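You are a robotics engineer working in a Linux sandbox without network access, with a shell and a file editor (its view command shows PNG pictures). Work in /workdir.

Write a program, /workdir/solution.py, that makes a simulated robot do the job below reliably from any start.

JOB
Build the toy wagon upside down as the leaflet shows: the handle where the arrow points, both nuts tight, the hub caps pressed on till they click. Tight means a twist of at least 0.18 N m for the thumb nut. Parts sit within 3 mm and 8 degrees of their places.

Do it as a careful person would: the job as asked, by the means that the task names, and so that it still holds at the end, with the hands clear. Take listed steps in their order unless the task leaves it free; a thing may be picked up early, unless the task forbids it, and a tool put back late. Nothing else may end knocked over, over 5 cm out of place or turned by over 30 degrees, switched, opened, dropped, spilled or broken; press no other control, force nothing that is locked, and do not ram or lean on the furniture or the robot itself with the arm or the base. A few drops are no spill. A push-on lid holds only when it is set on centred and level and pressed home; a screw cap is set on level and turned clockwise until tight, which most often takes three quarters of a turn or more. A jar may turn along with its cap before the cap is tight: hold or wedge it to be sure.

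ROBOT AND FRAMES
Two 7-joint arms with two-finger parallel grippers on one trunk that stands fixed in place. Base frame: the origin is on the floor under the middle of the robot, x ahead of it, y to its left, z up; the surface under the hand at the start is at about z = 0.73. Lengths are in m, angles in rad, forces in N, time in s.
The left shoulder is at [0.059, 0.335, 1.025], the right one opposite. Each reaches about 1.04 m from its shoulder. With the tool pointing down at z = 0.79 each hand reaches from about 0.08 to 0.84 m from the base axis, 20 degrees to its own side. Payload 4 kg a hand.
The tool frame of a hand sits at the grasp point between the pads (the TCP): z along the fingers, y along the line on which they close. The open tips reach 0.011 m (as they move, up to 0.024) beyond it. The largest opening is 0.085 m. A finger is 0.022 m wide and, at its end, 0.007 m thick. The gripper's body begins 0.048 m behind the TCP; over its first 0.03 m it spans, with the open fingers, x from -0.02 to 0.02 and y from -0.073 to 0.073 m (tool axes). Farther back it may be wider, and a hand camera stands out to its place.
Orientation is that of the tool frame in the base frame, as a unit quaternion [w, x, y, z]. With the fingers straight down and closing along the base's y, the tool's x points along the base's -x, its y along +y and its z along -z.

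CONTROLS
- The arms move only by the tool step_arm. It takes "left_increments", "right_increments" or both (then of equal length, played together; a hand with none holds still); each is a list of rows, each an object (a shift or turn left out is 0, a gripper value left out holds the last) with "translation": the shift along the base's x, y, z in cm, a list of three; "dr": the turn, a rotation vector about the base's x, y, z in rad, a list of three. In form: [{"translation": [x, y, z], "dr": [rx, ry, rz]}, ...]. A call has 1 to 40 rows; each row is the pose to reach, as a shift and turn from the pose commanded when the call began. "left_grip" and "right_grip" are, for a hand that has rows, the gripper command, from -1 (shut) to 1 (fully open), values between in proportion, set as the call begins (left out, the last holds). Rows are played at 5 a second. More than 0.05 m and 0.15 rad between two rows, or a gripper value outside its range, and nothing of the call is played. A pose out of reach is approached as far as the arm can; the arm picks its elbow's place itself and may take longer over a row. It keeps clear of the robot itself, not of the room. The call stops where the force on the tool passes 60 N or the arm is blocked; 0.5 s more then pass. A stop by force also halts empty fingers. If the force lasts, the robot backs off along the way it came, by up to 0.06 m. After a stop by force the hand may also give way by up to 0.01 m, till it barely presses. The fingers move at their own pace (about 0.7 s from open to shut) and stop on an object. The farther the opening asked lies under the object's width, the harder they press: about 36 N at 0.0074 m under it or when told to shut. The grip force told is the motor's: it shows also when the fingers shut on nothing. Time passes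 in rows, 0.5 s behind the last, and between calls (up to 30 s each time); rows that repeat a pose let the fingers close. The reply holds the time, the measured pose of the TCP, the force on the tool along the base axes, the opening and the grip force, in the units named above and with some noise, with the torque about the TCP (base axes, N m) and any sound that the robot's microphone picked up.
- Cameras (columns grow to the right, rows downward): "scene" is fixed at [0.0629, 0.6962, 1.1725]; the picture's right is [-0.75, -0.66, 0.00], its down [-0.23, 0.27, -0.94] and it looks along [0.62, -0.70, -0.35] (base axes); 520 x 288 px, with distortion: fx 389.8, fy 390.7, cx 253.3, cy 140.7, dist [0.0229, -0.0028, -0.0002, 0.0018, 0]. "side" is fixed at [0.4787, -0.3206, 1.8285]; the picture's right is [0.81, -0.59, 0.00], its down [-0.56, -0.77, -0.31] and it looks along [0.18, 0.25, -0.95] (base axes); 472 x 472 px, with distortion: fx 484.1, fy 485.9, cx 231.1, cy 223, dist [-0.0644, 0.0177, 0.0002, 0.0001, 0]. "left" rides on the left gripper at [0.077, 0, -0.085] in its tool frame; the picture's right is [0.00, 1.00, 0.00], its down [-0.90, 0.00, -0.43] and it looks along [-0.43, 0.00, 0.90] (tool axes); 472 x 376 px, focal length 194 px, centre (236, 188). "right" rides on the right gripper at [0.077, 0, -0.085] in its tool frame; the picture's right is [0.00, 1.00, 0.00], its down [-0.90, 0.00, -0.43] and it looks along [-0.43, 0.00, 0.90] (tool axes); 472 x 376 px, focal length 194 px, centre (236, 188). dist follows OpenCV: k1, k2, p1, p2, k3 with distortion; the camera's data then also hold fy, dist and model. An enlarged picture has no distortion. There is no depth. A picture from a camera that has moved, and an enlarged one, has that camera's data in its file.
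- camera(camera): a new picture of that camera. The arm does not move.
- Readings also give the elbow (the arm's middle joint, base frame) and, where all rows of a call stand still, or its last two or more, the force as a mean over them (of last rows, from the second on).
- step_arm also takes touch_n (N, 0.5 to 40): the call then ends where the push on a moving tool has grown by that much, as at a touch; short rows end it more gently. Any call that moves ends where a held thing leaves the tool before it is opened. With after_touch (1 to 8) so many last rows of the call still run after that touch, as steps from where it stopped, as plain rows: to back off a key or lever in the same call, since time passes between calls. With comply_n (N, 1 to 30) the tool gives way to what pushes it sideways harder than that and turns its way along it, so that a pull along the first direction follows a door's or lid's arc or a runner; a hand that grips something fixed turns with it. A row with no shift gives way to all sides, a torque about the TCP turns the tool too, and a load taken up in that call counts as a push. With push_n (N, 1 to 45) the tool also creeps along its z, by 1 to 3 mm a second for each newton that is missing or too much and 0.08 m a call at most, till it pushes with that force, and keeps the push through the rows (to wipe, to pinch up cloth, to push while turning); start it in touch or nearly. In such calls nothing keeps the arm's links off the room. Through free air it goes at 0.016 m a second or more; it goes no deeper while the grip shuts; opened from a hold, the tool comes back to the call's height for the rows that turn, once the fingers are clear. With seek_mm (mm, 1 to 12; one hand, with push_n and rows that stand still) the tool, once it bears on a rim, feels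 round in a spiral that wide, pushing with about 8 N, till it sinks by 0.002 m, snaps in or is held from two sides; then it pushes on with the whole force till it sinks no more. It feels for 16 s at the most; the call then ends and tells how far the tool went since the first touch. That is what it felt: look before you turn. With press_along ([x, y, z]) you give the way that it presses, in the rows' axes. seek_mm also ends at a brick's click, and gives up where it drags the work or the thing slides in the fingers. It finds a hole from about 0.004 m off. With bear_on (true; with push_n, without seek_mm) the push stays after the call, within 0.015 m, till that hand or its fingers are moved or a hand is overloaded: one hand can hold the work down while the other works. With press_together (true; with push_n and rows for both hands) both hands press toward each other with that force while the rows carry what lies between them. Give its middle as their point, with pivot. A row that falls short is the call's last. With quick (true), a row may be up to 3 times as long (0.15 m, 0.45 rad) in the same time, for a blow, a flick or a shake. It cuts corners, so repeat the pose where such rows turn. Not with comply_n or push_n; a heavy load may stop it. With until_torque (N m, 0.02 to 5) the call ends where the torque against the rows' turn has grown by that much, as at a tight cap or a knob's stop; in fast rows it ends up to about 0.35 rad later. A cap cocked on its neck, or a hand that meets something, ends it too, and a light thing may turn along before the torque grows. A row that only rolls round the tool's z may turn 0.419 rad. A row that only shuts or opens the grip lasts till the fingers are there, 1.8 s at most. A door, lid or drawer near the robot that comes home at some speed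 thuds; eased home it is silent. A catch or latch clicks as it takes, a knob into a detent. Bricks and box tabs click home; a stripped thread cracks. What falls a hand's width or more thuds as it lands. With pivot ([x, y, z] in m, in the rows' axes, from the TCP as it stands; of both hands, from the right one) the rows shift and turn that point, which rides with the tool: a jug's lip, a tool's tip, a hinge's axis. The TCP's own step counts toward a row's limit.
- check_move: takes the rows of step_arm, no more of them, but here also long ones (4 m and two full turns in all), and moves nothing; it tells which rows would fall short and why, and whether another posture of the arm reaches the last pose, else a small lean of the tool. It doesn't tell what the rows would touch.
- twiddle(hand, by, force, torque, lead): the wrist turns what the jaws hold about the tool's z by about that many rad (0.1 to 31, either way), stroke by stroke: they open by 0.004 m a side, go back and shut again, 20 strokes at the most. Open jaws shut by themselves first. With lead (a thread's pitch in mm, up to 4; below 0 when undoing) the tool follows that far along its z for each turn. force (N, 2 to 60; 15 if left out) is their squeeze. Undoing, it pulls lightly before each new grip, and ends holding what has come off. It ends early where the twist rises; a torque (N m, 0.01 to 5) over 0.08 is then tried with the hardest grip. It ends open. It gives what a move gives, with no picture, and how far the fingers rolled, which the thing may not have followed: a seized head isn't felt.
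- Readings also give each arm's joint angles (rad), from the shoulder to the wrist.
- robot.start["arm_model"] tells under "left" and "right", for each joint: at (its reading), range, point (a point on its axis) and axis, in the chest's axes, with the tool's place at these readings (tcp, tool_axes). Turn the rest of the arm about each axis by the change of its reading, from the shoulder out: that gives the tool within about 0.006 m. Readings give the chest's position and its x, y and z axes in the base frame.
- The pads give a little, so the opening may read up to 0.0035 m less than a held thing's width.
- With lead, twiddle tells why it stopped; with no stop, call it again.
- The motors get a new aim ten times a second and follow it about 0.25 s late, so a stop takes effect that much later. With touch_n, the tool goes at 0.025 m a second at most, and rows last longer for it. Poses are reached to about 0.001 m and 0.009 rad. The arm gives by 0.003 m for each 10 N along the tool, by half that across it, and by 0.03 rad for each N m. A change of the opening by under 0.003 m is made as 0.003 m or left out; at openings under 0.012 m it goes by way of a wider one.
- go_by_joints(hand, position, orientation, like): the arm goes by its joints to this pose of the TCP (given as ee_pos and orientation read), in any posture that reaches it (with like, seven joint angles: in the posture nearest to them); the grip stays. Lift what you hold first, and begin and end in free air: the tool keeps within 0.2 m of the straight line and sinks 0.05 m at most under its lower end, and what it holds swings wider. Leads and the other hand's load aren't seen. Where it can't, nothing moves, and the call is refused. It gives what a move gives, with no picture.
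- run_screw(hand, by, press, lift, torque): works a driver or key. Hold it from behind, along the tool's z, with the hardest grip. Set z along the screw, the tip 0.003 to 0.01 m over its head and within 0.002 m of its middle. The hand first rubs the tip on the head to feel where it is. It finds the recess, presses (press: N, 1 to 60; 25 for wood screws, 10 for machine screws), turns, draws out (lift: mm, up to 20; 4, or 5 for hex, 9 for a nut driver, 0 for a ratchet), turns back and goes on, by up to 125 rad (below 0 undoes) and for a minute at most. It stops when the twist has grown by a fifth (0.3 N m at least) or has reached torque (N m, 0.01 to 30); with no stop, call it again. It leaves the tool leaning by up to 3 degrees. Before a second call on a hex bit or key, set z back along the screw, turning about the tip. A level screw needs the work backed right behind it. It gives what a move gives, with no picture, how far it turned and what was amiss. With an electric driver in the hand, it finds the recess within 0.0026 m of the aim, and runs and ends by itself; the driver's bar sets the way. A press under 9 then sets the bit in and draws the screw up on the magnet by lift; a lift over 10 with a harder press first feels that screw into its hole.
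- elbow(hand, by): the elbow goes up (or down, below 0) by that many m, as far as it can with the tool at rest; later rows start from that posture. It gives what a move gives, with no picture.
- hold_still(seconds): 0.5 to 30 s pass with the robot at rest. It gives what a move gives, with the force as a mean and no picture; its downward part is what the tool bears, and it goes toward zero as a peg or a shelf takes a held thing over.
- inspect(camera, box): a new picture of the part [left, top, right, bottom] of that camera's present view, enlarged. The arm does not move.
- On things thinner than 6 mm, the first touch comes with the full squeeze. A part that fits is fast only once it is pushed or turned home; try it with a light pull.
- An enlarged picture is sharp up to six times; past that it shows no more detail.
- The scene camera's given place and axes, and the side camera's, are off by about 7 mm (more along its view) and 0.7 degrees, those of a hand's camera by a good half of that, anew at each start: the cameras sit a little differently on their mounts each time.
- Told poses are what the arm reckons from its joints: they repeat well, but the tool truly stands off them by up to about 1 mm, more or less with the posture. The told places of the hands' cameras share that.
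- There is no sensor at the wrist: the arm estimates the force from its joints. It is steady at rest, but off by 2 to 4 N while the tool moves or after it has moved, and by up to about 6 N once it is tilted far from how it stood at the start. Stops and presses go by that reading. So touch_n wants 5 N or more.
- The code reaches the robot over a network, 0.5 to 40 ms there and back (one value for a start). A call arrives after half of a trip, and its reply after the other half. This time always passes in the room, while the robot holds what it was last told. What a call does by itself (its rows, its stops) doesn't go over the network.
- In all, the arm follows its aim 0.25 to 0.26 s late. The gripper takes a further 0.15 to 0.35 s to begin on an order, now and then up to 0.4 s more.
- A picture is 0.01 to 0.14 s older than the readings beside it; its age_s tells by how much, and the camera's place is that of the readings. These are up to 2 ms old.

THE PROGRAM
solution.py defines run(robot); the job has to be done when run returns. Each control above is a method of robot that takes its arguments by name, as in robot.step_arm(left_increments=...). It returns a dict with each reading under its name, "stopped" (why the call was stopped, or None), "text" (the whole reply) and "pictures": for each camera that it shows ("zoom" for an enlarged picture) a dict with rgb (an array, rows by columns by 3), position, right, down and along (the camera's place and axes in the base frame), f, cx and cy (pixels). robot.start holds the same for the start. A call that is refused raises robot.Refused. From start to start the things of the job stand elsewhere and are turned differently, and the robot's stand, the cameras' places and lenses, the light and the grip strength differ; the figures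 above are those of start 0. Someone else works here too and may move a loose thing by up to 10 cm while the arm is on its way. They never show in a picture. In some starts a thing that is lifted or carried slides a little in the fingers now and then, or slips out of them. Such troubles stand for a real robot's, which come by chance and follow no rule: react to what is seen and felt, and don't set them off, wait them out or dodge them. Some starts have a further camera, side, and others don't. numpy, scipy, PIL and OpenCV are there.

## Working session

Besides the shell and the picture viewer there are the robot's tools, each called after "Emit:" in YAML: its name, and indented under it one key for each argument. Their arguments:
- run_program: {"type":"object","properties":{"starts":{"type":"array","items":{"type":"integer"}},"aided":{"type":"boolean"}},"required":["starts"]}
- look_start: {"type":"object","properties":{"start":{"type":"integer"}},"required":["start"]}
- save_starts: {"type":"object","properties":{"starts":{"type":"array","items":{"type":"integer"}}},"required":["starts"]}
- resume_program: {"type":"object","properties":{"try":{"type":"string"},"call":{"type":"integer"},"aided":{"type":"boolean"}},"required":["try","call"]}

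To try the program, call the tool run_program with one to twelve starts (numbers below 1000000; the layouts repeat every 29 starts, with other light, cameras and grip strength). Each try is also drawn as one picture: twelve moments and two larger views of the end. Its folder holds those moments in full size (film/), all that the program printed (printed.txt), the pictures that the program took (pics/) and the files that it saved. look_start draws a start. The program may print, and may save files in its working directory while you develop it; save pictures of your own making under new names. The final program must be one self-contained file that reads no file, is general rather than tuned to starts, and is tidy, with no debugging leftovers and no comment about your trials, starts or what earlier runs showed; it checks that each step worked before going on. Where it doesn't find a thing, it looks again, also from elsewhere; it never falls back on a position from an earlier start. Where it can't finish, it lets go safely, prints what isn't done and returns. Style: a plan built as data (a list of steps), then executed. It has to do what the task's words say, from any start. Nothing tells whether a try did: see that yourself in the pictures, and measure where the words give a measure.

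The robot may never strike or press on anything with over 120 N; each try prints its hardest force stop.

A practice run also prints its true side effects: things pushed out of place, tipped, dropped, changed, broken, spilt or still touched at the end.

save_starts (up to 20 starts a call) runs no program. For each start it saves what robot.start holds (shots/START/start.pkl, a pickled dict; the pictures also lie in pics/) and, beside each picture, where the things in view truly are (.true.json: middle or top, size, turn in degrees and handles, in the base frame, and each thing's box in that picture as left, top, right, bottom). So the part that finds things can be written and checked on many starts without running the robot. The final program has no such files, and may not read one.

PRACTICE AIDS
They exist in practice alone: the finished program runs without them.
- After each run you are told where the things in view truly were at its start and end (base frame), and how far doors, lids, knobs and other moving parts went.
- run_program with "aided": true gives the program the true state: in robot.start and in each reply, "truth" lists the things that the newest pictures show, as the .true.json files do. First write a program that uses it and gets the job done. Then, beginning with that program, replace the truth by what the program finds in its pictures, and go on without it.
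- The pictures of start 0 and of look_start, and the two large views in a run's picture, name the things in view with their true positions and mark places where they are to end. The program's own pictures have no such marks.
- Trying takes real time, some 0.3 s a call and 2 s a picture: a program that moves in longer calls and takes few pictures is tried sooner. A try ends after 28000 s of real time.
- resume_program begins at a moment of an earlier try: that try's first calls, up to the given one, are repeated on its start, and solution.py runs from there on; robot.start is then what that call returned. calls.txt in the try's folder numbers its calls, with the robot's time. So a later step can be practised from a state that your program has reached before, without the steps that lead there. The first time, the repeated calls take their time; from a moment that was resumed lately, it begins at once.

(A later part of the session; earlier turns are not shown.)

```bash
cd /workdir && cat dev/40_arm.py dev/50_cell.py
```

```text
# ---------------------------------------------------------------- the arms

UPPER_ARM, FOREARM, WRIST = 0.421, 0.314, 0.309   # the last from the wrist to the grasp point
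REACH = 0.724                   # farthest from shoulder to wrist
OPEN, PAD = 85 * MM, 11 * MM    # widest opening; half a finger's width
ELBOW_UP = vec(0, 0.07, 0, 1.93, 0, 0.67, 0)   # joint angles of a parked arm
FINGERS_DOWN = np.diag([1.0, -1.0, -1.0])
HAND_CAMERA = Pose(vec(0.077, 0, -0.085), np.array([[0, -0.9026, -0.4305], [1, 0, 0], [0, -0.4305, 0.9026]]))


class Trouble(Exception):
    """A step did not go as it should; it may be tried again after a new look."""


def tool_axes(heading, lean=0.0, bank=0.0):
    """Tool axes with the camera toward heading; lean raises the camera, bank tips the fingers sideways."""
    return turn(heading * Z) @ turn(bank * X) @ turn(-lean * Y) @ FINGERS_DOWN


def tip_depth(opening):
    """How far the finger tips reach beyond the grasp point."""
    return np.sqrt(0.0571 ** 2 - (opening / 2 - 0.0048) ** 2) - 0.0325


def finger_boxes(opening):
    tip, y = tip_depth(opening), opening / 2
    parts = [(PAD, y, y + 0.0075, tip - 0.01, tip), (PAD, y, y + 0.011, tip - 0.038, tip - 0.01),
             (0.0135, y + 0.003, y + 0.026, tip - 0.06, tip - 0.037), (0.02, y, y + 0.036, -0.05, tip - 0.058)]
    return [Box(vec(-x, s * y0, z0), vec(x, s * y1, z1)) for x, y0, y1, z0, z1 in parts for s in (1, -1)]


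PALM = mm_box((-20, -73, -100), (20, 73, -48))
HAND_BOXES = [PALM, mm_box((-58, -45, -300), (45, 45, -85)), mm_box((40, -14, -125), (105, 14, -83)),
              mm_box((0, -50, -195), (90, 50, -150))]


def clearance(tool, opening, cloud):
    """The least gap between the hand and a cloud of points or, but for the finger tips, the table."""
    boxes = finger_boxes(opening) + HAND_BOXES
    lowest = [tool.at(box.corners())[:, 2].min() - TABLE for box in (boxes[:2] + boxes[4:])]
    if min(lowest[:2]) < 0:
        return -1.0
    near = tool.local(cloud)
    near = near[np.all((near > (-0.09, -0.11, -0.33)) & (near < (0.135, 0.11, 0.055)), axis=1)]
    gaps = [box.distance(near).min() for box in boxes] if len(near) else []
    return min(gaps + [min(lowest[2:]) - 5 * MM, 0.03])


class Arm:
    """One arm with its gripper and its camera."""

    def __init__(self, cell, name):
        self.cell, self.name, self.side = cell, name, SIDES[name]
        self.shoulder = vec(0.059, 0.335 * self.side, 1.025)
        self.park = Pose(vec(0.515, 0.3 * self.side, 1.04), tool_axes(0, 0.47))
        self.lens = View(cell.robot.start['pictures'][name])   # serves to foresee what the camera will show
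        self.mount, self.gain, self.calibrated = np.zeros(6), np.ones(3), False
        self.load = None  # the part in the fingers, posed in the tool's frame
        self.source = None  # where that part was taken from
        self.width = 0.0  # how far it held the fingers open
        self.bias = np.zeros(3)  # how far off this arm's camera sees the wagon when parked

    def reading(self, name):
        return self.cell.readings[f'{self.name}_{name}']

    @property
    def pose(self):
        w, x, y, z = self.reading('orientation')
        return Pose(self.reading('ee_pos'), Rotation.from_quat([x, y, z, w]).as_matrix())

    @property
    def opening(self):
        return self.reading('grip_width')

    @property
    def force(self):
        return vec(*self.reading('ft_force'))

    @property
    def cloud(self):
        return np.concatenate([box.moved(self.pose).surface(12 * MM) for box in finger_boxes(self.opening) + HAND_BOXES])

    def attitude(self, pose):
        """Heading, lean and bank of the tool; the heading is counted within the wrist's range."""
        middle = bearing(pose.p - WRIST * pose.z - self.shoulder)
        heading = middle + wrap(bearing(pose.y) + np.pi / 2 - middle)
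        bank = -np.arcsin(np.clip(pose.y[2], -1, 1))
        x = pose.x @ tool_axes(heading, 0, bank)
        return vec(heading, np.arctan2(-x[2], x[0]), bank)

    def wrist_joints(self, pose):
        """Roll, bend and twist of the wrist at a pose, with the elbow up and a little out."""
        to_wrist = pose.p - WRIST * pose.z - self.shoulder
        span, along = norm(to_wrist), unit(to_wrist)
        hinge = turn(-0.25 * self.side * along) @ unit(np.cross(Z, along))
        dip = np.arccos(np.clip((span ** 2 + FOREARM ** 2 - UPPER_ARM ** 2) / (2 * span * FOREARM), -1, 1))
        forearm = turn(dip * hinge) @ along
        bend = unit(np.cross(forearm, pose.z))
        return (np.arctan2(np.cross(hinge, bend) @ forearm, hinge @ bend), angle_between(forearm, pose.z),
                np.arctan2(bend @ pose.x, -bend @ pose.y))

    def ease(self, pose):
        """How easily the arm takes a pose: 1 at best, below 0 if it can't."""
        wrist = pose.p - WRIST * pose.z
        span = norm(wrist - self.shoulder)
        if not 0.3 < span < REACH or pose.z[2] > -0.3:
            return -1.0
        roll, bend, twist = self.wrist_joints(pose)
        return min(1.0, (REACH - span) / 0.03, (self.side * wrist[1] + 0.08) / 0.08,
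                   (1.25 - angle_between(pose.z, -Z)) / 0.2, (2.2 - abs(roll)) / 0.4,
                   (bend - 0.2) / 0.2, (1.95 - bend) / 0.2, (2.6 - abs(twist)) / 0.4)

    def path(self, start, end, spacing):
        """Poses from start to end, at most spacing apart; in a wide turn the tool leans as it suits the arm."""
        first, last = self.attitude(start), self.attitude(end)
        if norm(rotvec(end.R @ start.R.T)) < 0.3:
            last[0] = first[0] + wrap(last[0] - first[0])
        options = []
        for dip in (0.0, 0.2, 0.4, -0.3, -0.6):
            count = int(max(norm(end.p - start.p) / spacing, (norm(last - first) + 2 * abs(dip)) / 0.11)) + 1
            poses = [Pose(start.p + t * (end.p - start.p), tool_axes(*(first + t * (last - first) - 4 * t * (1 - t) * dip * Y)))
                     for t in np.arange(1, count + 1) / count]
            strained = abs(last[0] - first[0]) > 0.8 and sum(self.ease(pose) < -0.1 for pose in poses)
            if not strained:
                return poses
            options.append((strained / count, poses))
        return min(options, key=lambda option: option[0])[1]

    def is_at(self, pose):
        return norm(self.pose.p - pose.p) < 5 * MM and norm(rotvec(self.pose.R @ pose.R.T)) < 0.05

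    def rows(self, poses):
        start = self.pose
        return {f'{self.name}_increments': [
            {'translation': list(100 * (pose.p - start.p)), 'dr': list(rotvec(pose.R @ start.R.T))} for pose in poses]}

    def play(self, poses, grip=None, **options):
        if grip is not None:
            options[f'{self.name}_grip'] = float(np.clip(2 * grip / OPEN - 1, -1, 1))
        return self.cell.call('step_arm', **self.rows(poses), **options)

    def move(self, target, speed=0.2):
        """Goes straight to a pose, and raises Trouble if it doesn't get there."""
        for _ in range(4):
            poses = self.path(self.pose, target, speed / 5)
            stopped = self.play(poses[:39] + poses[:39][-1:])['stopped']
            if stopped:
                raise Trouble(f'the {self.name} arm was {stopped}')
            if self.is_at(target):
                return
            if len(poses) < 40:
                self.cell.call('elbow', hand=self.name, by=0.15)
        raise Trouble(f'the {self.name} arm did not get to its pose')

    def creep(self, *targets, touch=8.0, step=4 * MM):
        """Goes slowly, and so more exactly, through some poses; tells whether a touch stopped it twice."""
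        poses = [pose for start, end in zip((self.pose,) + targets, targets) for pose in self.path(start, end, step)]
        for force in (touch, touch + 3):   # a light touch may be no more than the joints' friction
            if not self.play(poses + poses[-1:], touch_n=force)['stopped']:
                return False
            poses = poses[np.argmin([norm(pose.p - self.pose.p) for pose in poses]):]
        return True

    def straighten(self):
        """Parks the arm, from free air, with its elbow up; the elbow wanders as the arm works."""
        if not self.is_at(self.park) or np.abs(self.reading('joint angles') - ELBOW_UP).max() > 0.35:
            x, y, z, w = Rotation.from_matrix(self.park.R).as_quat()
            self.cell.call('go_by_joints', hand=self.name, position=list(self.park.p),
                           orientation=[w, x, y, z], like=list(ELBOW_UP))

    def grip(self, opening):
        self.play([self.pose] * 6, grip=opening)

    def look(self, points=None, box=None, margin=8 * MM):
        """An enlarged picture of some points, or of a box in the camera's view."""
        if box is None:
            self.lens.camera = self.pose * HAND_CAMERA
            pixels = self.lens.project(points)
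            pad = margin * self.lens.scale(points.mean(axis=0)) + 4
            low, high = pixels.min(axis=0) - pad, pixels.max(axis=0) + pad
            span = np.clip(np.max((high - low) / self.lens.size), 1 / 6, 1) * self.lens.size
            low = np.clip((low + high - span) / 2, 0, self.lens.size - span)
            box = [*low, *(low + span)]
        reply = self.cell.robot.inspect(camera=self.name, box=[int(round(b)) for b in box])
        return View(reply['pictures']['zoom'], self.mount, self.gain)

    def aimed_at(self, point, heading, lean, distance, up=0.6, side=0.0):
        """The tool pose whose camera sees a point at a distance, up and side radians off the tool's z."""
        R = tool_axes(heading, lean)
        ray = R @ unit(vec(-np.sin(up), np.tan(side), np.cos(up)))
        return Pose(point - distance * ray - R @ HAND_CAMERA.p, R)



# ---------------------------------------------------------------- the work cell

ON_TABLE = vec(6 * MM, 6 * MM, 0.4 * MM, 0.004, 0.004, 0.1)   # how far off a thing on the table may be
LEANING = vec(6 * MM, 6 * MM, 3 * MM, 0.1, 0.1, 0.1)          # the same for one that may lean on something
GOOD_FIT = 0.62                                               # least share of edge points that must agree


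def gap_to(thing, cloud, enough=0.03):
    """The least gap between a thing and a cloud of points, up to enough."""
    near = cloud[np.linalg.norm(cloud - thing.middle, axis=1) < thing.kind.radius + enough]
    return min([box.distance(near).min() for box in thing.boxes if len(near)] + [enough])


class Cell:
    """The robot, and what it knows of the things on the table."""

    def __init__(self, robot):
        self.robot, self.readings = robot, robot.start
        self.arms = [Arm(self, name) for name in SIDES]
        self.bed = None
        self.things = []   # loose parts and fixtures
        self.misses = []   # things that were not there when a hand came for them
        self.fitted = []   # steps whose part is on the wagon
        self.fast = set()  # steps whose nut was felt to be tight, or whose cap was heard to click
        self.clicks = 0

    def call(self, name, **arguments):
        try:
            self.readings = getattr(self.robot, name)(**arguments)
        except self.robot.Refused as refusal:
            raise Trouble(f'the robot refused: {refusal}') from None
        self.clicks += any(word in str(self.readings.get('heard')) for word in ('snap', 'click'))
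        for arm in self.arms:
            if arm.load and (arm.opening < arm.width - 5 * MM or 'left the tool' in str(self.readings['stopped'])):
                kind, arm.load = arm.load.kind, None
                raise Trouble(f'the {kind.name} slipped out of the fingers')
        return self.readings

    def other(self, arm):
        return self.arms[arm is self.arms[0]]

    def wagon(self):
        return [Thing(BED, self.bed)] + [Thing(step.kind, self.bed * step.slot) for step in self.fitted] if self.bed else []

    def cloud(self, but=None):
        return np.concatenate([np.zeros((1, 3))] + [thing.cloud for thing in self.wagon() + self.things if thing is not but])

    def room(self, arm, tool, cloud):
        """The least gap that the hand and its load would have at a pose."""
        gap = clearance(tool, arm.opening, cloud)
        if arm.load:
            load = Thing(arm.load.kind, tool * arm.load.pose)
            gap = min(gap, gap_to(load, cloud), load.cloud[:, 2].min() - TABLE)
        return gap

    def travel(self, arm, target):
        """Goes up, across and down to a pose, no higher than it takes to clear everything."""
        cloud, start = np.concatenate([self.cloud(), self.other(arm).cloud]), arm.pose
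        for height in np.arange(min(start.p[2], target.p[2]), 1.1, 0.01):
            up, over = (pose.shifted(max(height - pose.p[2], 0) * Z) for pose in (start, target))
            if all(self.room(arm, pose, cloud) > 10 * MM for pose in [up] + arm.path(up, over, 0.012)):
                break
        if up.p[2] > start.p[2]:
            arm.move(up, 0.1)
        arm.move(over)
        if over.p[2] > target.p[2]:
            arm.move(target, 0.1)

    def park(self, arm):
        if self.bed and not arm.is_at(arm.park):
            self.travel(arm, arm.park)
        arm.straighten()

    def screens(self, arm, tool):
        """What may hide things from the hand's camera."""
        boxes = finger_boxes(arm.opening) + [PALM] + (arm.load.boxes if arm.load else [])
        return [box.grown(1.5 * MM).moved(tool) for box in boxes]

    def neighbours(self, thing):
        """The bulk of the other things that stand near a thing."""
        others = [other for other in self.wagon() + self.things
                  if (other.kind is thing.kind) * 0.012 <= norm(other.middle - thing.middle) < other.kind.radius + 0.12]
        return [box for other in others for box in other.boxes]

    def in_sight(self, arm, tool, points, boxes):
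        """The share of points that the hand's camera would show from a tool pose, past some boxes."""
        arm.lens.camera, arm.lens.screens = tool * HAND_CAMERA, self.screens(arm, tool) + boxes
        return float(np.mean(arm.lens.shows(points)))

    def picture(self, arm, points, margin, boxes=()):
        view = arm.look(points, margin=margin)
        view.screens = self.screens(arm, arm.pose) + list(boxes)
        return view


def flat(pose):
    """The nearest pose that stands on the table."""
    return upright(vec(*pose.p[:2], TABLE), pose.yaw)


def own_spread(kind, spread, R=np.eye(3)):
    """How far a part may be off along and about its own axes, from a spread along the axes that R takes it to.
    A round part's turn about its axis can't be seen, so it is not fitted."""
    spread = np.sqrt(spread.reshape(2, 3) ** 2 @ R ** 2).ravel()
    return spread * (1, 1, 1, 1, 1, 1e-3) if kind.drum is not None else spread


def lying_spread(kind, pose):
    settled = kind is not WHEEL and np.abs(angle_between(pose.z, Z) - vec(*kind.tilts)).min() < 0.03
    return own_spread(kind, ON_TABLE if settled else LEANING, pose.R)


def outline_points(shape, pose):
    return pose.at(np.concatenate([edge.points for edge in shape(Z)]))


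# Views of the arrow that tell a camera's mount error: heading, lean, up and side, for the left hand.
CALIBRATION = [(0.35, 0.3, 0.1, 0.45), (0.35, 0.0, 0.55, 0.45), (-0.8, 0.3, 0.55, -0.45),
               (-1.57, 0.7, 0.1, -0.45), (-2.4, 0.0, 0.1, -0.45), (-2.4, 0.0, 0.55, 0.0)]
APART = [vec(x, 0, z) for z in (0, 0.02, 0.04) for x in (0, -0.02, -0.04, -0.06)]


def calibrate(cell, arm):
    """Finds how the hand's camera truly sits on its mount, from several views of the bed's arrow."""
    views, matches = [], []
    for heading, lean, up, side in CALIBRATION:
        tool = arm.aimed_at(cell.bed.at(DECK * Z), heading * arm.side, lean, 0.2, up, side * arm.side)
        tool = next((pose for pose in (tool.shifted(shift) for shift in APART)
                     if arm.ease(pose) > 0 and cell.room(arm, pose, cell.cloud()) > 20 * MM), None)
        if tool is None:
            continue
        cell.travel(arm, tool)
        view = cell.picture(arm, cell.bed.at(ARROW), 18 * MM)
        fit = fit_shape([view], bed_edges, cell.bed, vec(0.01, 0.01, 0.01, 0.02, 0.02, 0.05), 18 * MM)
        if fit.support > 0.7 and fit.count > 60:
            views.append(view)
            matches.append(match_edges(view, bed_edges, fit.pose, 3))
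    if len(views) < 5:
        raise Trouble(f'the {arm.name} camera got too few views of the arrow')

    def bed_at(x):
        return cell.bed.nudged(vec(x[6], x[7], 0, 0, 0, x[8]))

    def errors(x):
        own = x[9:].reshape(-1, 4)   # each view's own small shift, and its glare
        return np.concatenate([misfit(view, match, bed_at(x), glare, view.told.nudged(x[:6]).shifted(shift)) * match.found
                               for view, match, (*shift, glare) in zip(views, matches, own)]
                              + [0.7 * (own / vec(0.3 * MM, 0.3 * MM, 0.3 * MM, GLARE)).ravel()])

    x = least_squares(errors, np.zeros(9 + 4 * len(views)), x_scale='jac', loss='soft_l1').x
    if np.abs(x[9:].reshape(-1, 4)[:, :3]).max() > 2.5 * MM:
        raise Trouble('the bed moved while it was being looked at')
    arm.mount, arm.calibrated, cell.bed = x[:6], True, bed_at(x)
```

```bash
cd /workdir && cat dev/30_parts.py dev/70_planner.py
```

```text
# ---------------------------------------------------------------- the kit

TABLE, TABLE_EDGE, TABLE_SIDE = 0.73, 0.48, 0.58
DECK = 40 * MM                                   # top of the upturned bed over the table
BOLT_X = {'rear': -70 * MM, 'front': 70 * MM}    # along the arrow from the bed's middle
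BOLT_TOP = {'rear': 84 * MM, 'front': 96 * MM}
BEAM_HEIGHT, BEAM_END = 30 * MM, 64 * MM
AXLE_HEIGHT, AXLE_END, CAPPED_END = 18 * MM, 98 * MM, 102 * MM
SNAP = 2 * MM                                    # the last stretch of a cap's way, which takes force
HANDLE_HEIGHT, CROSSBAR_X = 11 * MM, 150 * MM
WASHER_HEIGHT = 4 * MM
PITCH, THREAD = 1 * MM, 6 * MM                   # a nut's way for one turn, and for all its turns
SIDES = {'left': 1, 'right': -1}
ARROW = MM * np.array([(35.57, 0, 40.5), (-0.33, 25.63, 40.5), (-0.33, 9.3, 40.5), (-35.02, 9.3, 40.5),
                       (-35.02, -9.3, 40.5), (-0.33, -9.3, 40.5), (-0.33, -25.63, 40.5)])


def mm_box(low, high):
    return Box(*mm(low, high))


def drum_cloud(radius, low, high):
    """Points on the surface of a cylinder along z."""
    ring = circle(1.0, 0.0, None, count=int(radius / MM * 1.5) + 8).points
    walls = [ring * radius + h * Z for h in np.linspace(low, high, int((high - low) / (4 * MM)) + 2)]
    faces = [ring * r + h * Z for r in np.arange(0, radius, 6 * MM) for h in (low, high)]
    return np.concatenate(walls + faces)


RIBS = [mm_box((14 * side, -10, 30), (19 * side, 10, 35)) for side in (1, -1)]   # on a beam, to either side of its hole


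def bed_edges(eye):
    return [line(a, b, np.cross(b - a, Z), 'light', count=16) for a, b in zip(ARROW, np.roll(ARROW, -1, axis=0))]


def beam_edges(eye):
    body = mm_box((-63.7, -11.8, 0.2), (63.7, 11.8, 29.7))
    hole = circle(3.3 * MM, 28.4 * MM, 'light', -1, unit(eye)[2] > 0.8, count=24)
    ribs = [edge._replace(facing=edge.facing & ~body.grown(MM).hides(eye, 2 * edge.points - eye))
            for rib in RIBS if abs(unit(eye)[1]) > 0.7 for edge in block_outline(rib.low, rib.high, eye, 'warm')]
    return block_outline(body.low, body.high, eye, 'warm', glancing=0.22) + [hole] + ribs


def handle_edges(eye):
    shaft = block_outline(*mm((-13.4, -12, 0), (140, 12, 10.7)), eye, 'warm')
    frame = Pose(vec(CROSSBAR_X, 0, 5.6 * MM), turn(np.pi / 2 * X))
    bar = lathe_outline(mm((5.6, -32.7), (5.6, 32.7)), frame.local(eye), 'red')
    bar = [edge._replace(facing=edge.facing & (np.abs(edge.points[:, 2]) > 15 * MM)) for edge in bar]
    hole = circle(3.23 * MM, 10.7 * MM, 'light', -1, count=24)
    return [edge for edge in shaft if edge.points[:, 0].min() < 0.13] + placed(bar, frame) + [hole]


def washer_edges(eye):
    hole = circle(3.6 * MM, 2 * MM + np.sign(eye[2]) * 1.5 * MM, None, count=24)
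    return ragged(lathe_outline(mm((11.2, 0.6), (11.2, 3.4)), eye, None) + [hole], 0.3 * MM)


def nut_edges(eye):
    hole = circle(3.17 * MM, 14.8 * MM * (eye[2] > 0), None, count=32)
    return ragged(lathe_outline(mm((13.55, 4.6), (13.55, 14.8)), eye, None), 0.35 * MM) + [hole]


def wheel_edges(eye):
    hub = circle(21.05 * MM, 8.08 * MM * np.sign(eye[2]), 'light', 1, abs(unit(eye)[2]) > 0.12, count=72)
    return lathe_outline(mm((25.88, -9), (28.93, -6.47), (28.93, 6.47), (25.88, 9)), eye, 'light', -1) + [hub]


def cap_edges(eye):
    hole = circle(4.5 * MM, 0, 'red', -1, unit(eye)[2] < -0.2, count=24)
    return ragged(lathe_outline(mm((10.94, 0), (10.94, 14.1), (10.05, 15.7), (5, 18)), eye, None) + [hole], 0.1 * MM)


def rack_edges(eye):
    sides = block_outline(*mm((-60, -25.5, 0), (60, 25.5, 10.3)), eye, 'warm')[:4]
    return sides + block_outline(*mm((-60, -20, 0), (60, 20, 3)), eye, 'warm', 3 * MM)[4:8]


def stand_edges(eye):
    return block_outline(*mm((-44.6, -19.3, 0), (44.6, 19.3, 2.5)), eye, 'warm', 3 * MM)


class Kind:
    """A sort of thing: its edges, its bulk (for round parts their radius and extent along z),
    and the tilts about its x at which it can come to lie, the likeliest first."""

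    def __init__(self, name, edges=None, boxes=(), drum=None, tilts=(0.0,), middle=None, spacing=5 * MM):
        self.name, self.edges, self.drum, self.tilts = name, edges, drum and vec(*drum) * MM, tilts
        if drum:
            radius, low, high = self.drum
            self.boxes = [Box(vec(-radius, -radius, low), vec(radius, radius, high))]
            self.cloud = drum_cloud(*self.drum)
        else:
            self.boxes = list(boxes)
            self.cloud = np.concatenate([box.surface(spacing) for box in boxes])
        self.middle = (self.boxes[0].low + self.boxes[0].high) / 2 if middle is None else middle
        self.radius = np.linalg.norm(self.cloud - self.middle, axis=1).max()

    def resting(self, spot, tilt, yaw, floor=TABLE, slope=0.0):
        """The pose in which it lies on a floor with its middle over a spot, its x rising at a slope."""
        R = turn(yaw * Z) @ turn(-slope * Y) @ turn(tilt * X)
        return Pose(vec(*(spot[:2] - R[:2] @ self.middle), floor - (self.cloud @ R[2]).min()), R)


BED = Kind('bed', bed_edges, [mm_box((-110, -60, 0), (110, 60, 40)),
                              mm_box((-73, -3, 40), (-67, 3, 84)), mm_box((67, -3, 40), (73, 3, 96))], middle=DECK * Z)
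BEAM = Kind('beam', beam_edges, [mm_box((-64, -12, 0), (64, 12, 30)), mm_box((-98, -4, 14), (98, 4, 22))] + RIBS,
            tilts=(0, np.pi / 2))
HANDLE = Kind('handle', handle_edges, [mm_box((-13, -12, 0), (150, 12, 11)), mm_box((144, -33, 0), (156, 33, 12))])
WASHER = Kind('washer', washer_edges, drum=(11.3, 0, 4), tilts=(0, 0.37))
NUT = Kind('nut', nut_edges, drum=(13.8, 0, 15))
WHEEL = Kind('wheel', wheel_edges, drum=(29, -9, 9), tilts=(np.pi / 2, 0, 0.45, 1.0))
CAP = Kind('cap', cap_edges, drum=(11, 0, 18), tilts=(0, np.pi / 2, np.pi))
RACK = Kind('rack', rack_edges, [mm_box((-60, -26, 0), (60, 26, 5)),
                                 mm_box((-60, 18, 5), (60, 26, 11)), mm_box((-60, -26, 5), (60, -18, 11))])
STAND = Kind('stand', stand_edges, [mm_box((-45, -20, 0), (45, 20, 4)), mm_box((-45, -6, 4), (45, 6, 8))], spacing=2.5 * MM)
LEAFLET = Kind('leaflet', None, [Box(vec(0, -0.22, 0), vec(0.004, 0.22, 0.28), Pose(R=turn(0.5 * Y)))])


class Thing:
    def __init__(self, kind, pose, seed=None):
        self.kind, self.pose, self.seed = kind, pose, seed   # the last is the patch by which it was found

    middle = property(lambda self: self.pose.at(self.kind.middle))
    cloud = property(lambda self: self.pose.at(self.kind.cloud))
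    boxes = property(lambda self: [box.moved(self.pose) for box in self.kind.boxes])


class Step(namedtuple('Step', 'kind end side', defaults=(None,))):
    """One part to be fitted: at the rear or the front of the bed and, on an axle, left or right."""

    def __str__(self):
        return ' '.join(word for word in (self.end, self.side, self.kind.name) if word)

    @property
    def slot(self):
        """Where the part ends, in the bed's frame; its z points out along the bolt or axle."""
        x = BOLT_X[self.end]
        if self.side:
            out = SIDES[self.side] * Y
            apart = BEAM_END + (9.3 if self.kind is WHEEL else 20.2) * MM
            return Pose(vec(x, 0, DECK + AXLE_HEIGHT) + apart * out, np.stack([Z, np.cross(out, Z), out], axis=1))
        deck = DECK + BEAM_HEIGHT + HANDLE_HEIGHT * (self.end == 'front')
        height = {BEAM: DECK, HANDLE: DECK + BEAM_HEIGHT, WASHER: deck, NUT: deck + WASHER_HEIGHT}[self.kind]
        return upright(vec(x, 0, height), np.pi / 2 * (self.kind is BEAM))

    @property
    def travel(self):
        """How far the part goes from first meeting its bolt or axle to its place."""
        if self.side:
            return AXLE_END - abs(self.slot.p[1]) - self.kind.drum[1]
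        return BOLT_TOP[self.end] - self.slot.p[2]

    @property
    def drop(self):
        """How far short of its place the part is let go; a washer leaves no room for fingers there."""
        return 8 * MM * (self.kind is WASHER)


ENDS = ('rear', 'front')
PLAN = ([Step(BEAM, end) for end in ENDS]
        + [Step(HANDLE, 'front')]
        + [Step(WASHER, end) for end in ENDS]
        + [Step(NUT, end) for end in ENDS]
        + [Step(WHEEL, end, side) for end in ENDS for side in SIDES]
        + [Step(CAP, end, side) for end in ENDS for side in SIDES])



# ---------------------------------------------------------------- choosing grasps

# The tool's pose in a part's frame, the part's width there, how little that hold is liked, whether the part
# can be fitted in it or only carried, and how far the fingers then sink along its z, to bear on what is there.
Hold = namedtuple('Hold', 'tool width cost fits sink')
# An arm takes a thing (posed as it is to be held) in a hold and brings it to a target pose.
Transfer = namedtuple('Transfer', 'score arm thing pose hold target')


def pinch(spot, lean, width, cost=0.0, heading=0.0, deeper=0.0, sink=0.0):
    """A hold that puts the lowest end of the fingers at a spot (mm)."""
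    R = tool_axes(heading, lean)
    toe = vec(-PAD * np.clip(lean / 0.5, -1, 1), 0, tip_depth(width * MM) - deeper * MM)
    sunk = (PAD - abs(toe[0])) * abs(np.sin(lean))
    return Hold(Pose(vec(*spot) * MM + sunk * Z - R @ toe, R), width * MM, cost, True, sink * MM)


def carrying(holds, frame=Pose()):
    """The same holds for carrying only, if they are given in a frame that the part has when it lies some other way."""
    return [hold._replace(tool=frame * hold.tool, fits=False) for hold in holds]


BOLT_HOLDS = [pinch((0, 0, 50), lean, 6, 0.3 * lean, k * np.pi / 6) for lean in (0.0, 0.4, 0.75) for k in range(12)]
WAGON_HOLDS = [pinch((x, 0, 10), lean, 24, lean, heading) for x in (-38, 38) for lean in (0.0, 0.4) for heading in (0, np.pi)]
# Holds that leave the hand room both before and after a quarter turn of a part that has fallen over.
TURNING = {
    BEAM: [pinch((0, y * side, 31.5), lean, 38, 2, side * np.pi / 2, sink=2)   # by the two ribs
           for lean, y in ((1.05, -1), (-0.5, 8.3)) for side in (1, -1)],
    WHEEL: [pinch((0, 0, -7.5), lean, 58, 1, deeper=1) for lean in (0.8, 1.05, -0.5)],
    CAP: [pinch((x, 0, 1), lean, 22, 1) for lean, x in ((1.05, -1.3), (-0.5, 9.3))],
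}
HOLDS = {
    BEAM: [pinch((x, 0, 7), lean, 24, abs(lean - 0.74) + abs(x) / 60)
           for lean in (0.74, 0.45, 0.95, 0.0) for x in (0, -22, 22)]
          + carrying(TURNING[BEAM])
          + carrying([pinch((x * np.cos(heading), 0, 5), lean, 30, 1, heading)
                      for lean, x in ((0, 0), (0.3, -30), (0.7, -36)) for heading in (0, np.pi)],
                     Pose(mm(0, -12, 15), turn(-np.pi / 2 * X))),
    HANDLE: [pinch((42, 0, 1.2), lean, 24, abs(lean - 0.4)) for lean in (0.4, 0.65, 0.0)]
            + carrying([pinch((x, 0, 1.2), lean, 24, 0.2, heading)
                        for x in (80, 110) for lean in (0.0, 0.74) for heading in (0, np.pi)])
            + carrying([pinch((150, y * side, 1), lean, 11.5, 0.5, side * np.pi / 2) for side in (1, -1)
                        for lean, y in ((0.15, -29), (0.3, -31.5), (0.45, -33), (0.6, -30.5), (0.75, -26.5),
                                        (0.3, 23), (0.5, 22), (0.75, 25))]),
    WASHER: [pinch((0, 0, -2.4), lean, 22.6, abs(lean - 0.6)) for lean in (0.6, 0.74, 0.45, 0.9, 0.25)]
            + [pinch((0, 0, 1.4), lean, 22.6, 2 + lean, sink=2.4) for lean in (0.0, 0.45, 0.6, 0.74)],
    NUT: [pinch((0, 0, 4.5), 0.0, 27.6)] + carrying([pinch((0, 0, 2), lean, 27.6) for lean in (0.5, 0.8)]),
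    WHEEL: [pinch((0, 0, -11), -np.pi / 2, 58, deeper=10)]
           + carrying(TURNING[WHEEL] + [pinch((0, 0, -7.5), lean, 58, 0.5) for lean in (-1.1, 0.0, 0.4)]),
    CAP: [pinch((0, 0, 2), 0.78, 22), pinch((0, 0, 2), 0.5, 22, 0.3)]
         + carrying(TURNING[CAP] + [pinch((0, 0, 1.5), 0.0, 22)])
         + carrying(TURNING[CAP] + [pinch((0, 0, 3), lean, 22) for lean in (0.0, 0.6)], Pose(mm(0, 0, 18), turn(np.pi * Y)))
         + carrying([pinch((0, 0, 2), lean, width, 1, k * np.pi / 2)
                     for lean in (0.0, 0.5) for k, width in enumerate((22, 18, 22, 18))], Pose(mm(-11, 0, 9), turn(np.pi / 2 * Y))),
}
CLEAR = 6 * MM        # how far each finger stands off a part before it is gripped
LEAD_IN = 13 * MM     # how far before its bolt or axle a part is lined up


def twins(kind, pose, flips=True):
    """All poses in which a part of this kind looks the same."""
    count = 36 if kind.drum is not None else 2 if kind is BEAM else 1
    sides = [pose] + [pose.nudged(vec(0, 0, 0, np.pi, 0, 0))] * (flips and kind is WHEEL)
    return [side.nudged(vec(0, 0, 0, 0, 0, 2 * np.pi * k / count)) for side in sides for k in range(count)]


def best_pose(arm, hold, poses, cloud, ways):
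    """Of some poses of a part, the one that suits the arm best, with its score; the hand must also
    have room with the part shifted by each of ways."""
    rated = []
    for pose in poses:
        tool = pose * hold.tool
        ease = arm.ease(tool)
        if ease > 0:
            across = max(0, -arm.side * tool.p[1] - 0.06)
            rated.append((ease - abs(tool.y[2]) - 0.1 * abs(arm.wrist_joints(tool)[2]) - 4 * across, pose, tool))
    best = (-np.inf, None)
    for score, pose, tool in sorted(rated, key=lambda entry: -entry[0]):
        if score + 1 <= best[0]:
            break
        tools = [tool.shifted(way) for way in ways]
        gap = min([clearance(t, hold.width + 2 * CLEAR, cloud) for t in tools] + [clearance(tool, hold.width, cloud)])
        if gap > 1.2 * MM and all(arm.ease(t) > 0 for t in tools):
            best = max(best, (score + min(gap / (8 * MM), 1), pose), key=lambda entry: entry[0])
    return best


UPWARD = [h * Z for h in (0.0, 0.02, 0.045)]


def takes(cell, thing, arm, hold, cloud=None):
    """The best way for an arm to take a thing in a hold: its score, and the thing's pose for it."""
    return best_pose(arm, hold, twins(thing.kind, thing.pose), cell.cloud(thing) if cloud is None else cloud, UPWARD)


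def fittings(cell, step, part=None):
    """The ways in which a part can be brought to a step's place: score, arm, hold and the part's pose."""
    slot, cloud = cell.bed * step.slot, cell.cloud(part)
    poses = twins(step.kind, slot.shifted(step.drop * slot.z), flips=False)
    ways = [t * (step.travel + LEAD_IN - step.drop) * slot.z for t in (0, 0.5, 1)]
    found = []
    for arm, hold in product(cell.arms, HOLDS[step.kind]):
        if hold.fits and step.side in (None, arm.name):
            score, pose = best_pose(arm, hold, poses, cloud, ways)
            if pose is not None:
                found.append((score - hold.cost, arm, hold, pose.shifted(-step.drop * slot.z)))
    return found


def direct_transfer(cell, thing, ways):
    """The best transfer of a thing by one of these ways, or None."""
    transfers = []
    for score, arm, hold, target in ways:
        taking, pose = takes(cell, thing, arm, hold)
        if pose is not None:
            transfers.append(Transfer(score + taking - 10 * norm(thing.middle - target.p), arm, thing, pose, hold, target))
    return max(transfers, key=lambda transfer: transfer.score, default=None)


def allows(kind, hold, tilt):
    """Whether the table leaves a hand room for a hold on a part that lies at a tilt."""
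    tools = [twin * hold.tool for twin in twins(kind, kind.resting(vec(0, 0), tilt, 0))]
    return any(tool.z[2] < -0.35 and clearance(tool, hold.width + 2 * CLEAR, np.zeros((0, 3))) > MM for tool in tools)


SIDINGS = [vec(x, y, 0) for x in (0, -0.025, 0.04) for y in (0, -0.035, 0.035, -0.06, 0.06, -0.085, 0.085)]
SPOTS = [vec(x, side * y) for x in np.arange(0.53, 0.8, 0.03) for y in np.arange(0.14, 0.48, 0.03) for side in (1, -1)]


def staging_transfer(cell, thing, tilt, next_holds, keep_out):
    """A transfer that lays a thing at a tilt on a free spot nearby, where it can be taken in one of next_holds."""
    kind, cloud = thing.kind, cell.cloud(thing)
    grasps = [(arm, hold, *takes(cell, thing, arm, hold, cloud))
              for hold in HOLDS[kind] if allows(kind, hold, tilt) for arm in cell.arms]
    grasps = sorted([grasp for grasp in grasps if grasp[3] is not None], key=lambda g: g[1].cost - g[2])[:4]
    spots = sorted(SPOTS, key=lambda spot: norm(spot - thing.middle[:2])) if grasps else []
    yaws = np.arange(12 if tilt or kind.drum is None else 1) * np.pi / 6
    for (room, least), spot, yaw in product(((35 * MM, 1.7), (20 * MM, 1.3), (12 * MM, 0.3)), spots, yaws):
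        there = Thing(kind, kind.resting(spot, tilt, yaw))
        if there.cloud[:, 0].min() < TABLE_EDGE + 0.02 or gap_to(there, cloud, room) < room or intrudes(there, keep_out):
            continue
        for arm, hold, _, pose in grasps:
            score, target = best_pose(arm, hold, twins(kind, there.pose), cloud, UPWARD)
            if score > least and any(takes(cell, there, *then, cloud)[0] > least for then in next_holds):
                return Transfer(score, arm, thing, pose, hold, target)
    return None


def better_place(cell, parts, ways, keep_out):
    """A transfer after which one of some parts can be taken in one of these ways or, failing that, be turned over."""
    kind = parts[0].kind
    aims = [(kind.tilts[0], [(arm, hold) for _, arm, hold, _ in ways])]
    if kind in TURNING:
        aims.append((kind.tilts[1], list(product(cell.arms, TURNING[kind]))))
    return next(filter(None, (staging_transfer(cell, part, *aim, keep_out) for aim in aims for part in parts)), None)


def haulage(cell, goal):
    """A transfer that slides the wagon, held by a beam, till its bed has a pose; or None."""
    slot, cloud = cell.fitted[0].slot, cell.cloud()
    beam, transfers = Thing(BEAM, cell.bed * slot), []
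    for arm, hold in product(cell.arms, WAGON_HOLDS):
        ease = min(arm.ease((bed * slot * hold.tool).shifted(way)) for bed in (cell.bed, goal) for way in UPWARD)
        if ease > 0 and clearance(beam.pose * hold.tool, hold.width + 2 * CLEAR, cloud) > 3 * MM:
            transfers.append(Transfer(ease - hold.cost, arm, beam, beam.pose, hold, goal * slot))
    return max(transfers, key=lambda transfer: transfer.score, default=None)


def making_room(cell, part):
    """A transfer that slides the wagon off a part that it hems in, without running into anything; or None."""
    wagon = np.concatenate([thing.cloud for thing in cell.wagon()])
    shadow = wagon * (1, 1, 0) + part.middle[2] * Z

    def free(shift):
        return all(gap_to(thing, wagon + t * shift) > min(gap_to(thing, wagon), 5 * MM) - 2 * MM
                   for thing in cell.things for t in (0.25, 0.5, 0.75, 1))

    shifts = [shift for shift in SIDINGS if cell.fitted and gap_to(part, shadow + shift) > max(gap_to(part, shadow), 0) + 5 * MM]
    shifts.sort(key=lambda shift: 0.2 * norm(shift) - gap_to(part, shadow + shift, 0.05))
    return next(filter(None, (haulage(cell, cell.bed.shifted(shift)) for shift in shifts if free(shift))), None)


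def intrudes(thing, boxes):
    return any(box.distance(thing.cloud).min() < 0 for box in boxes)
```

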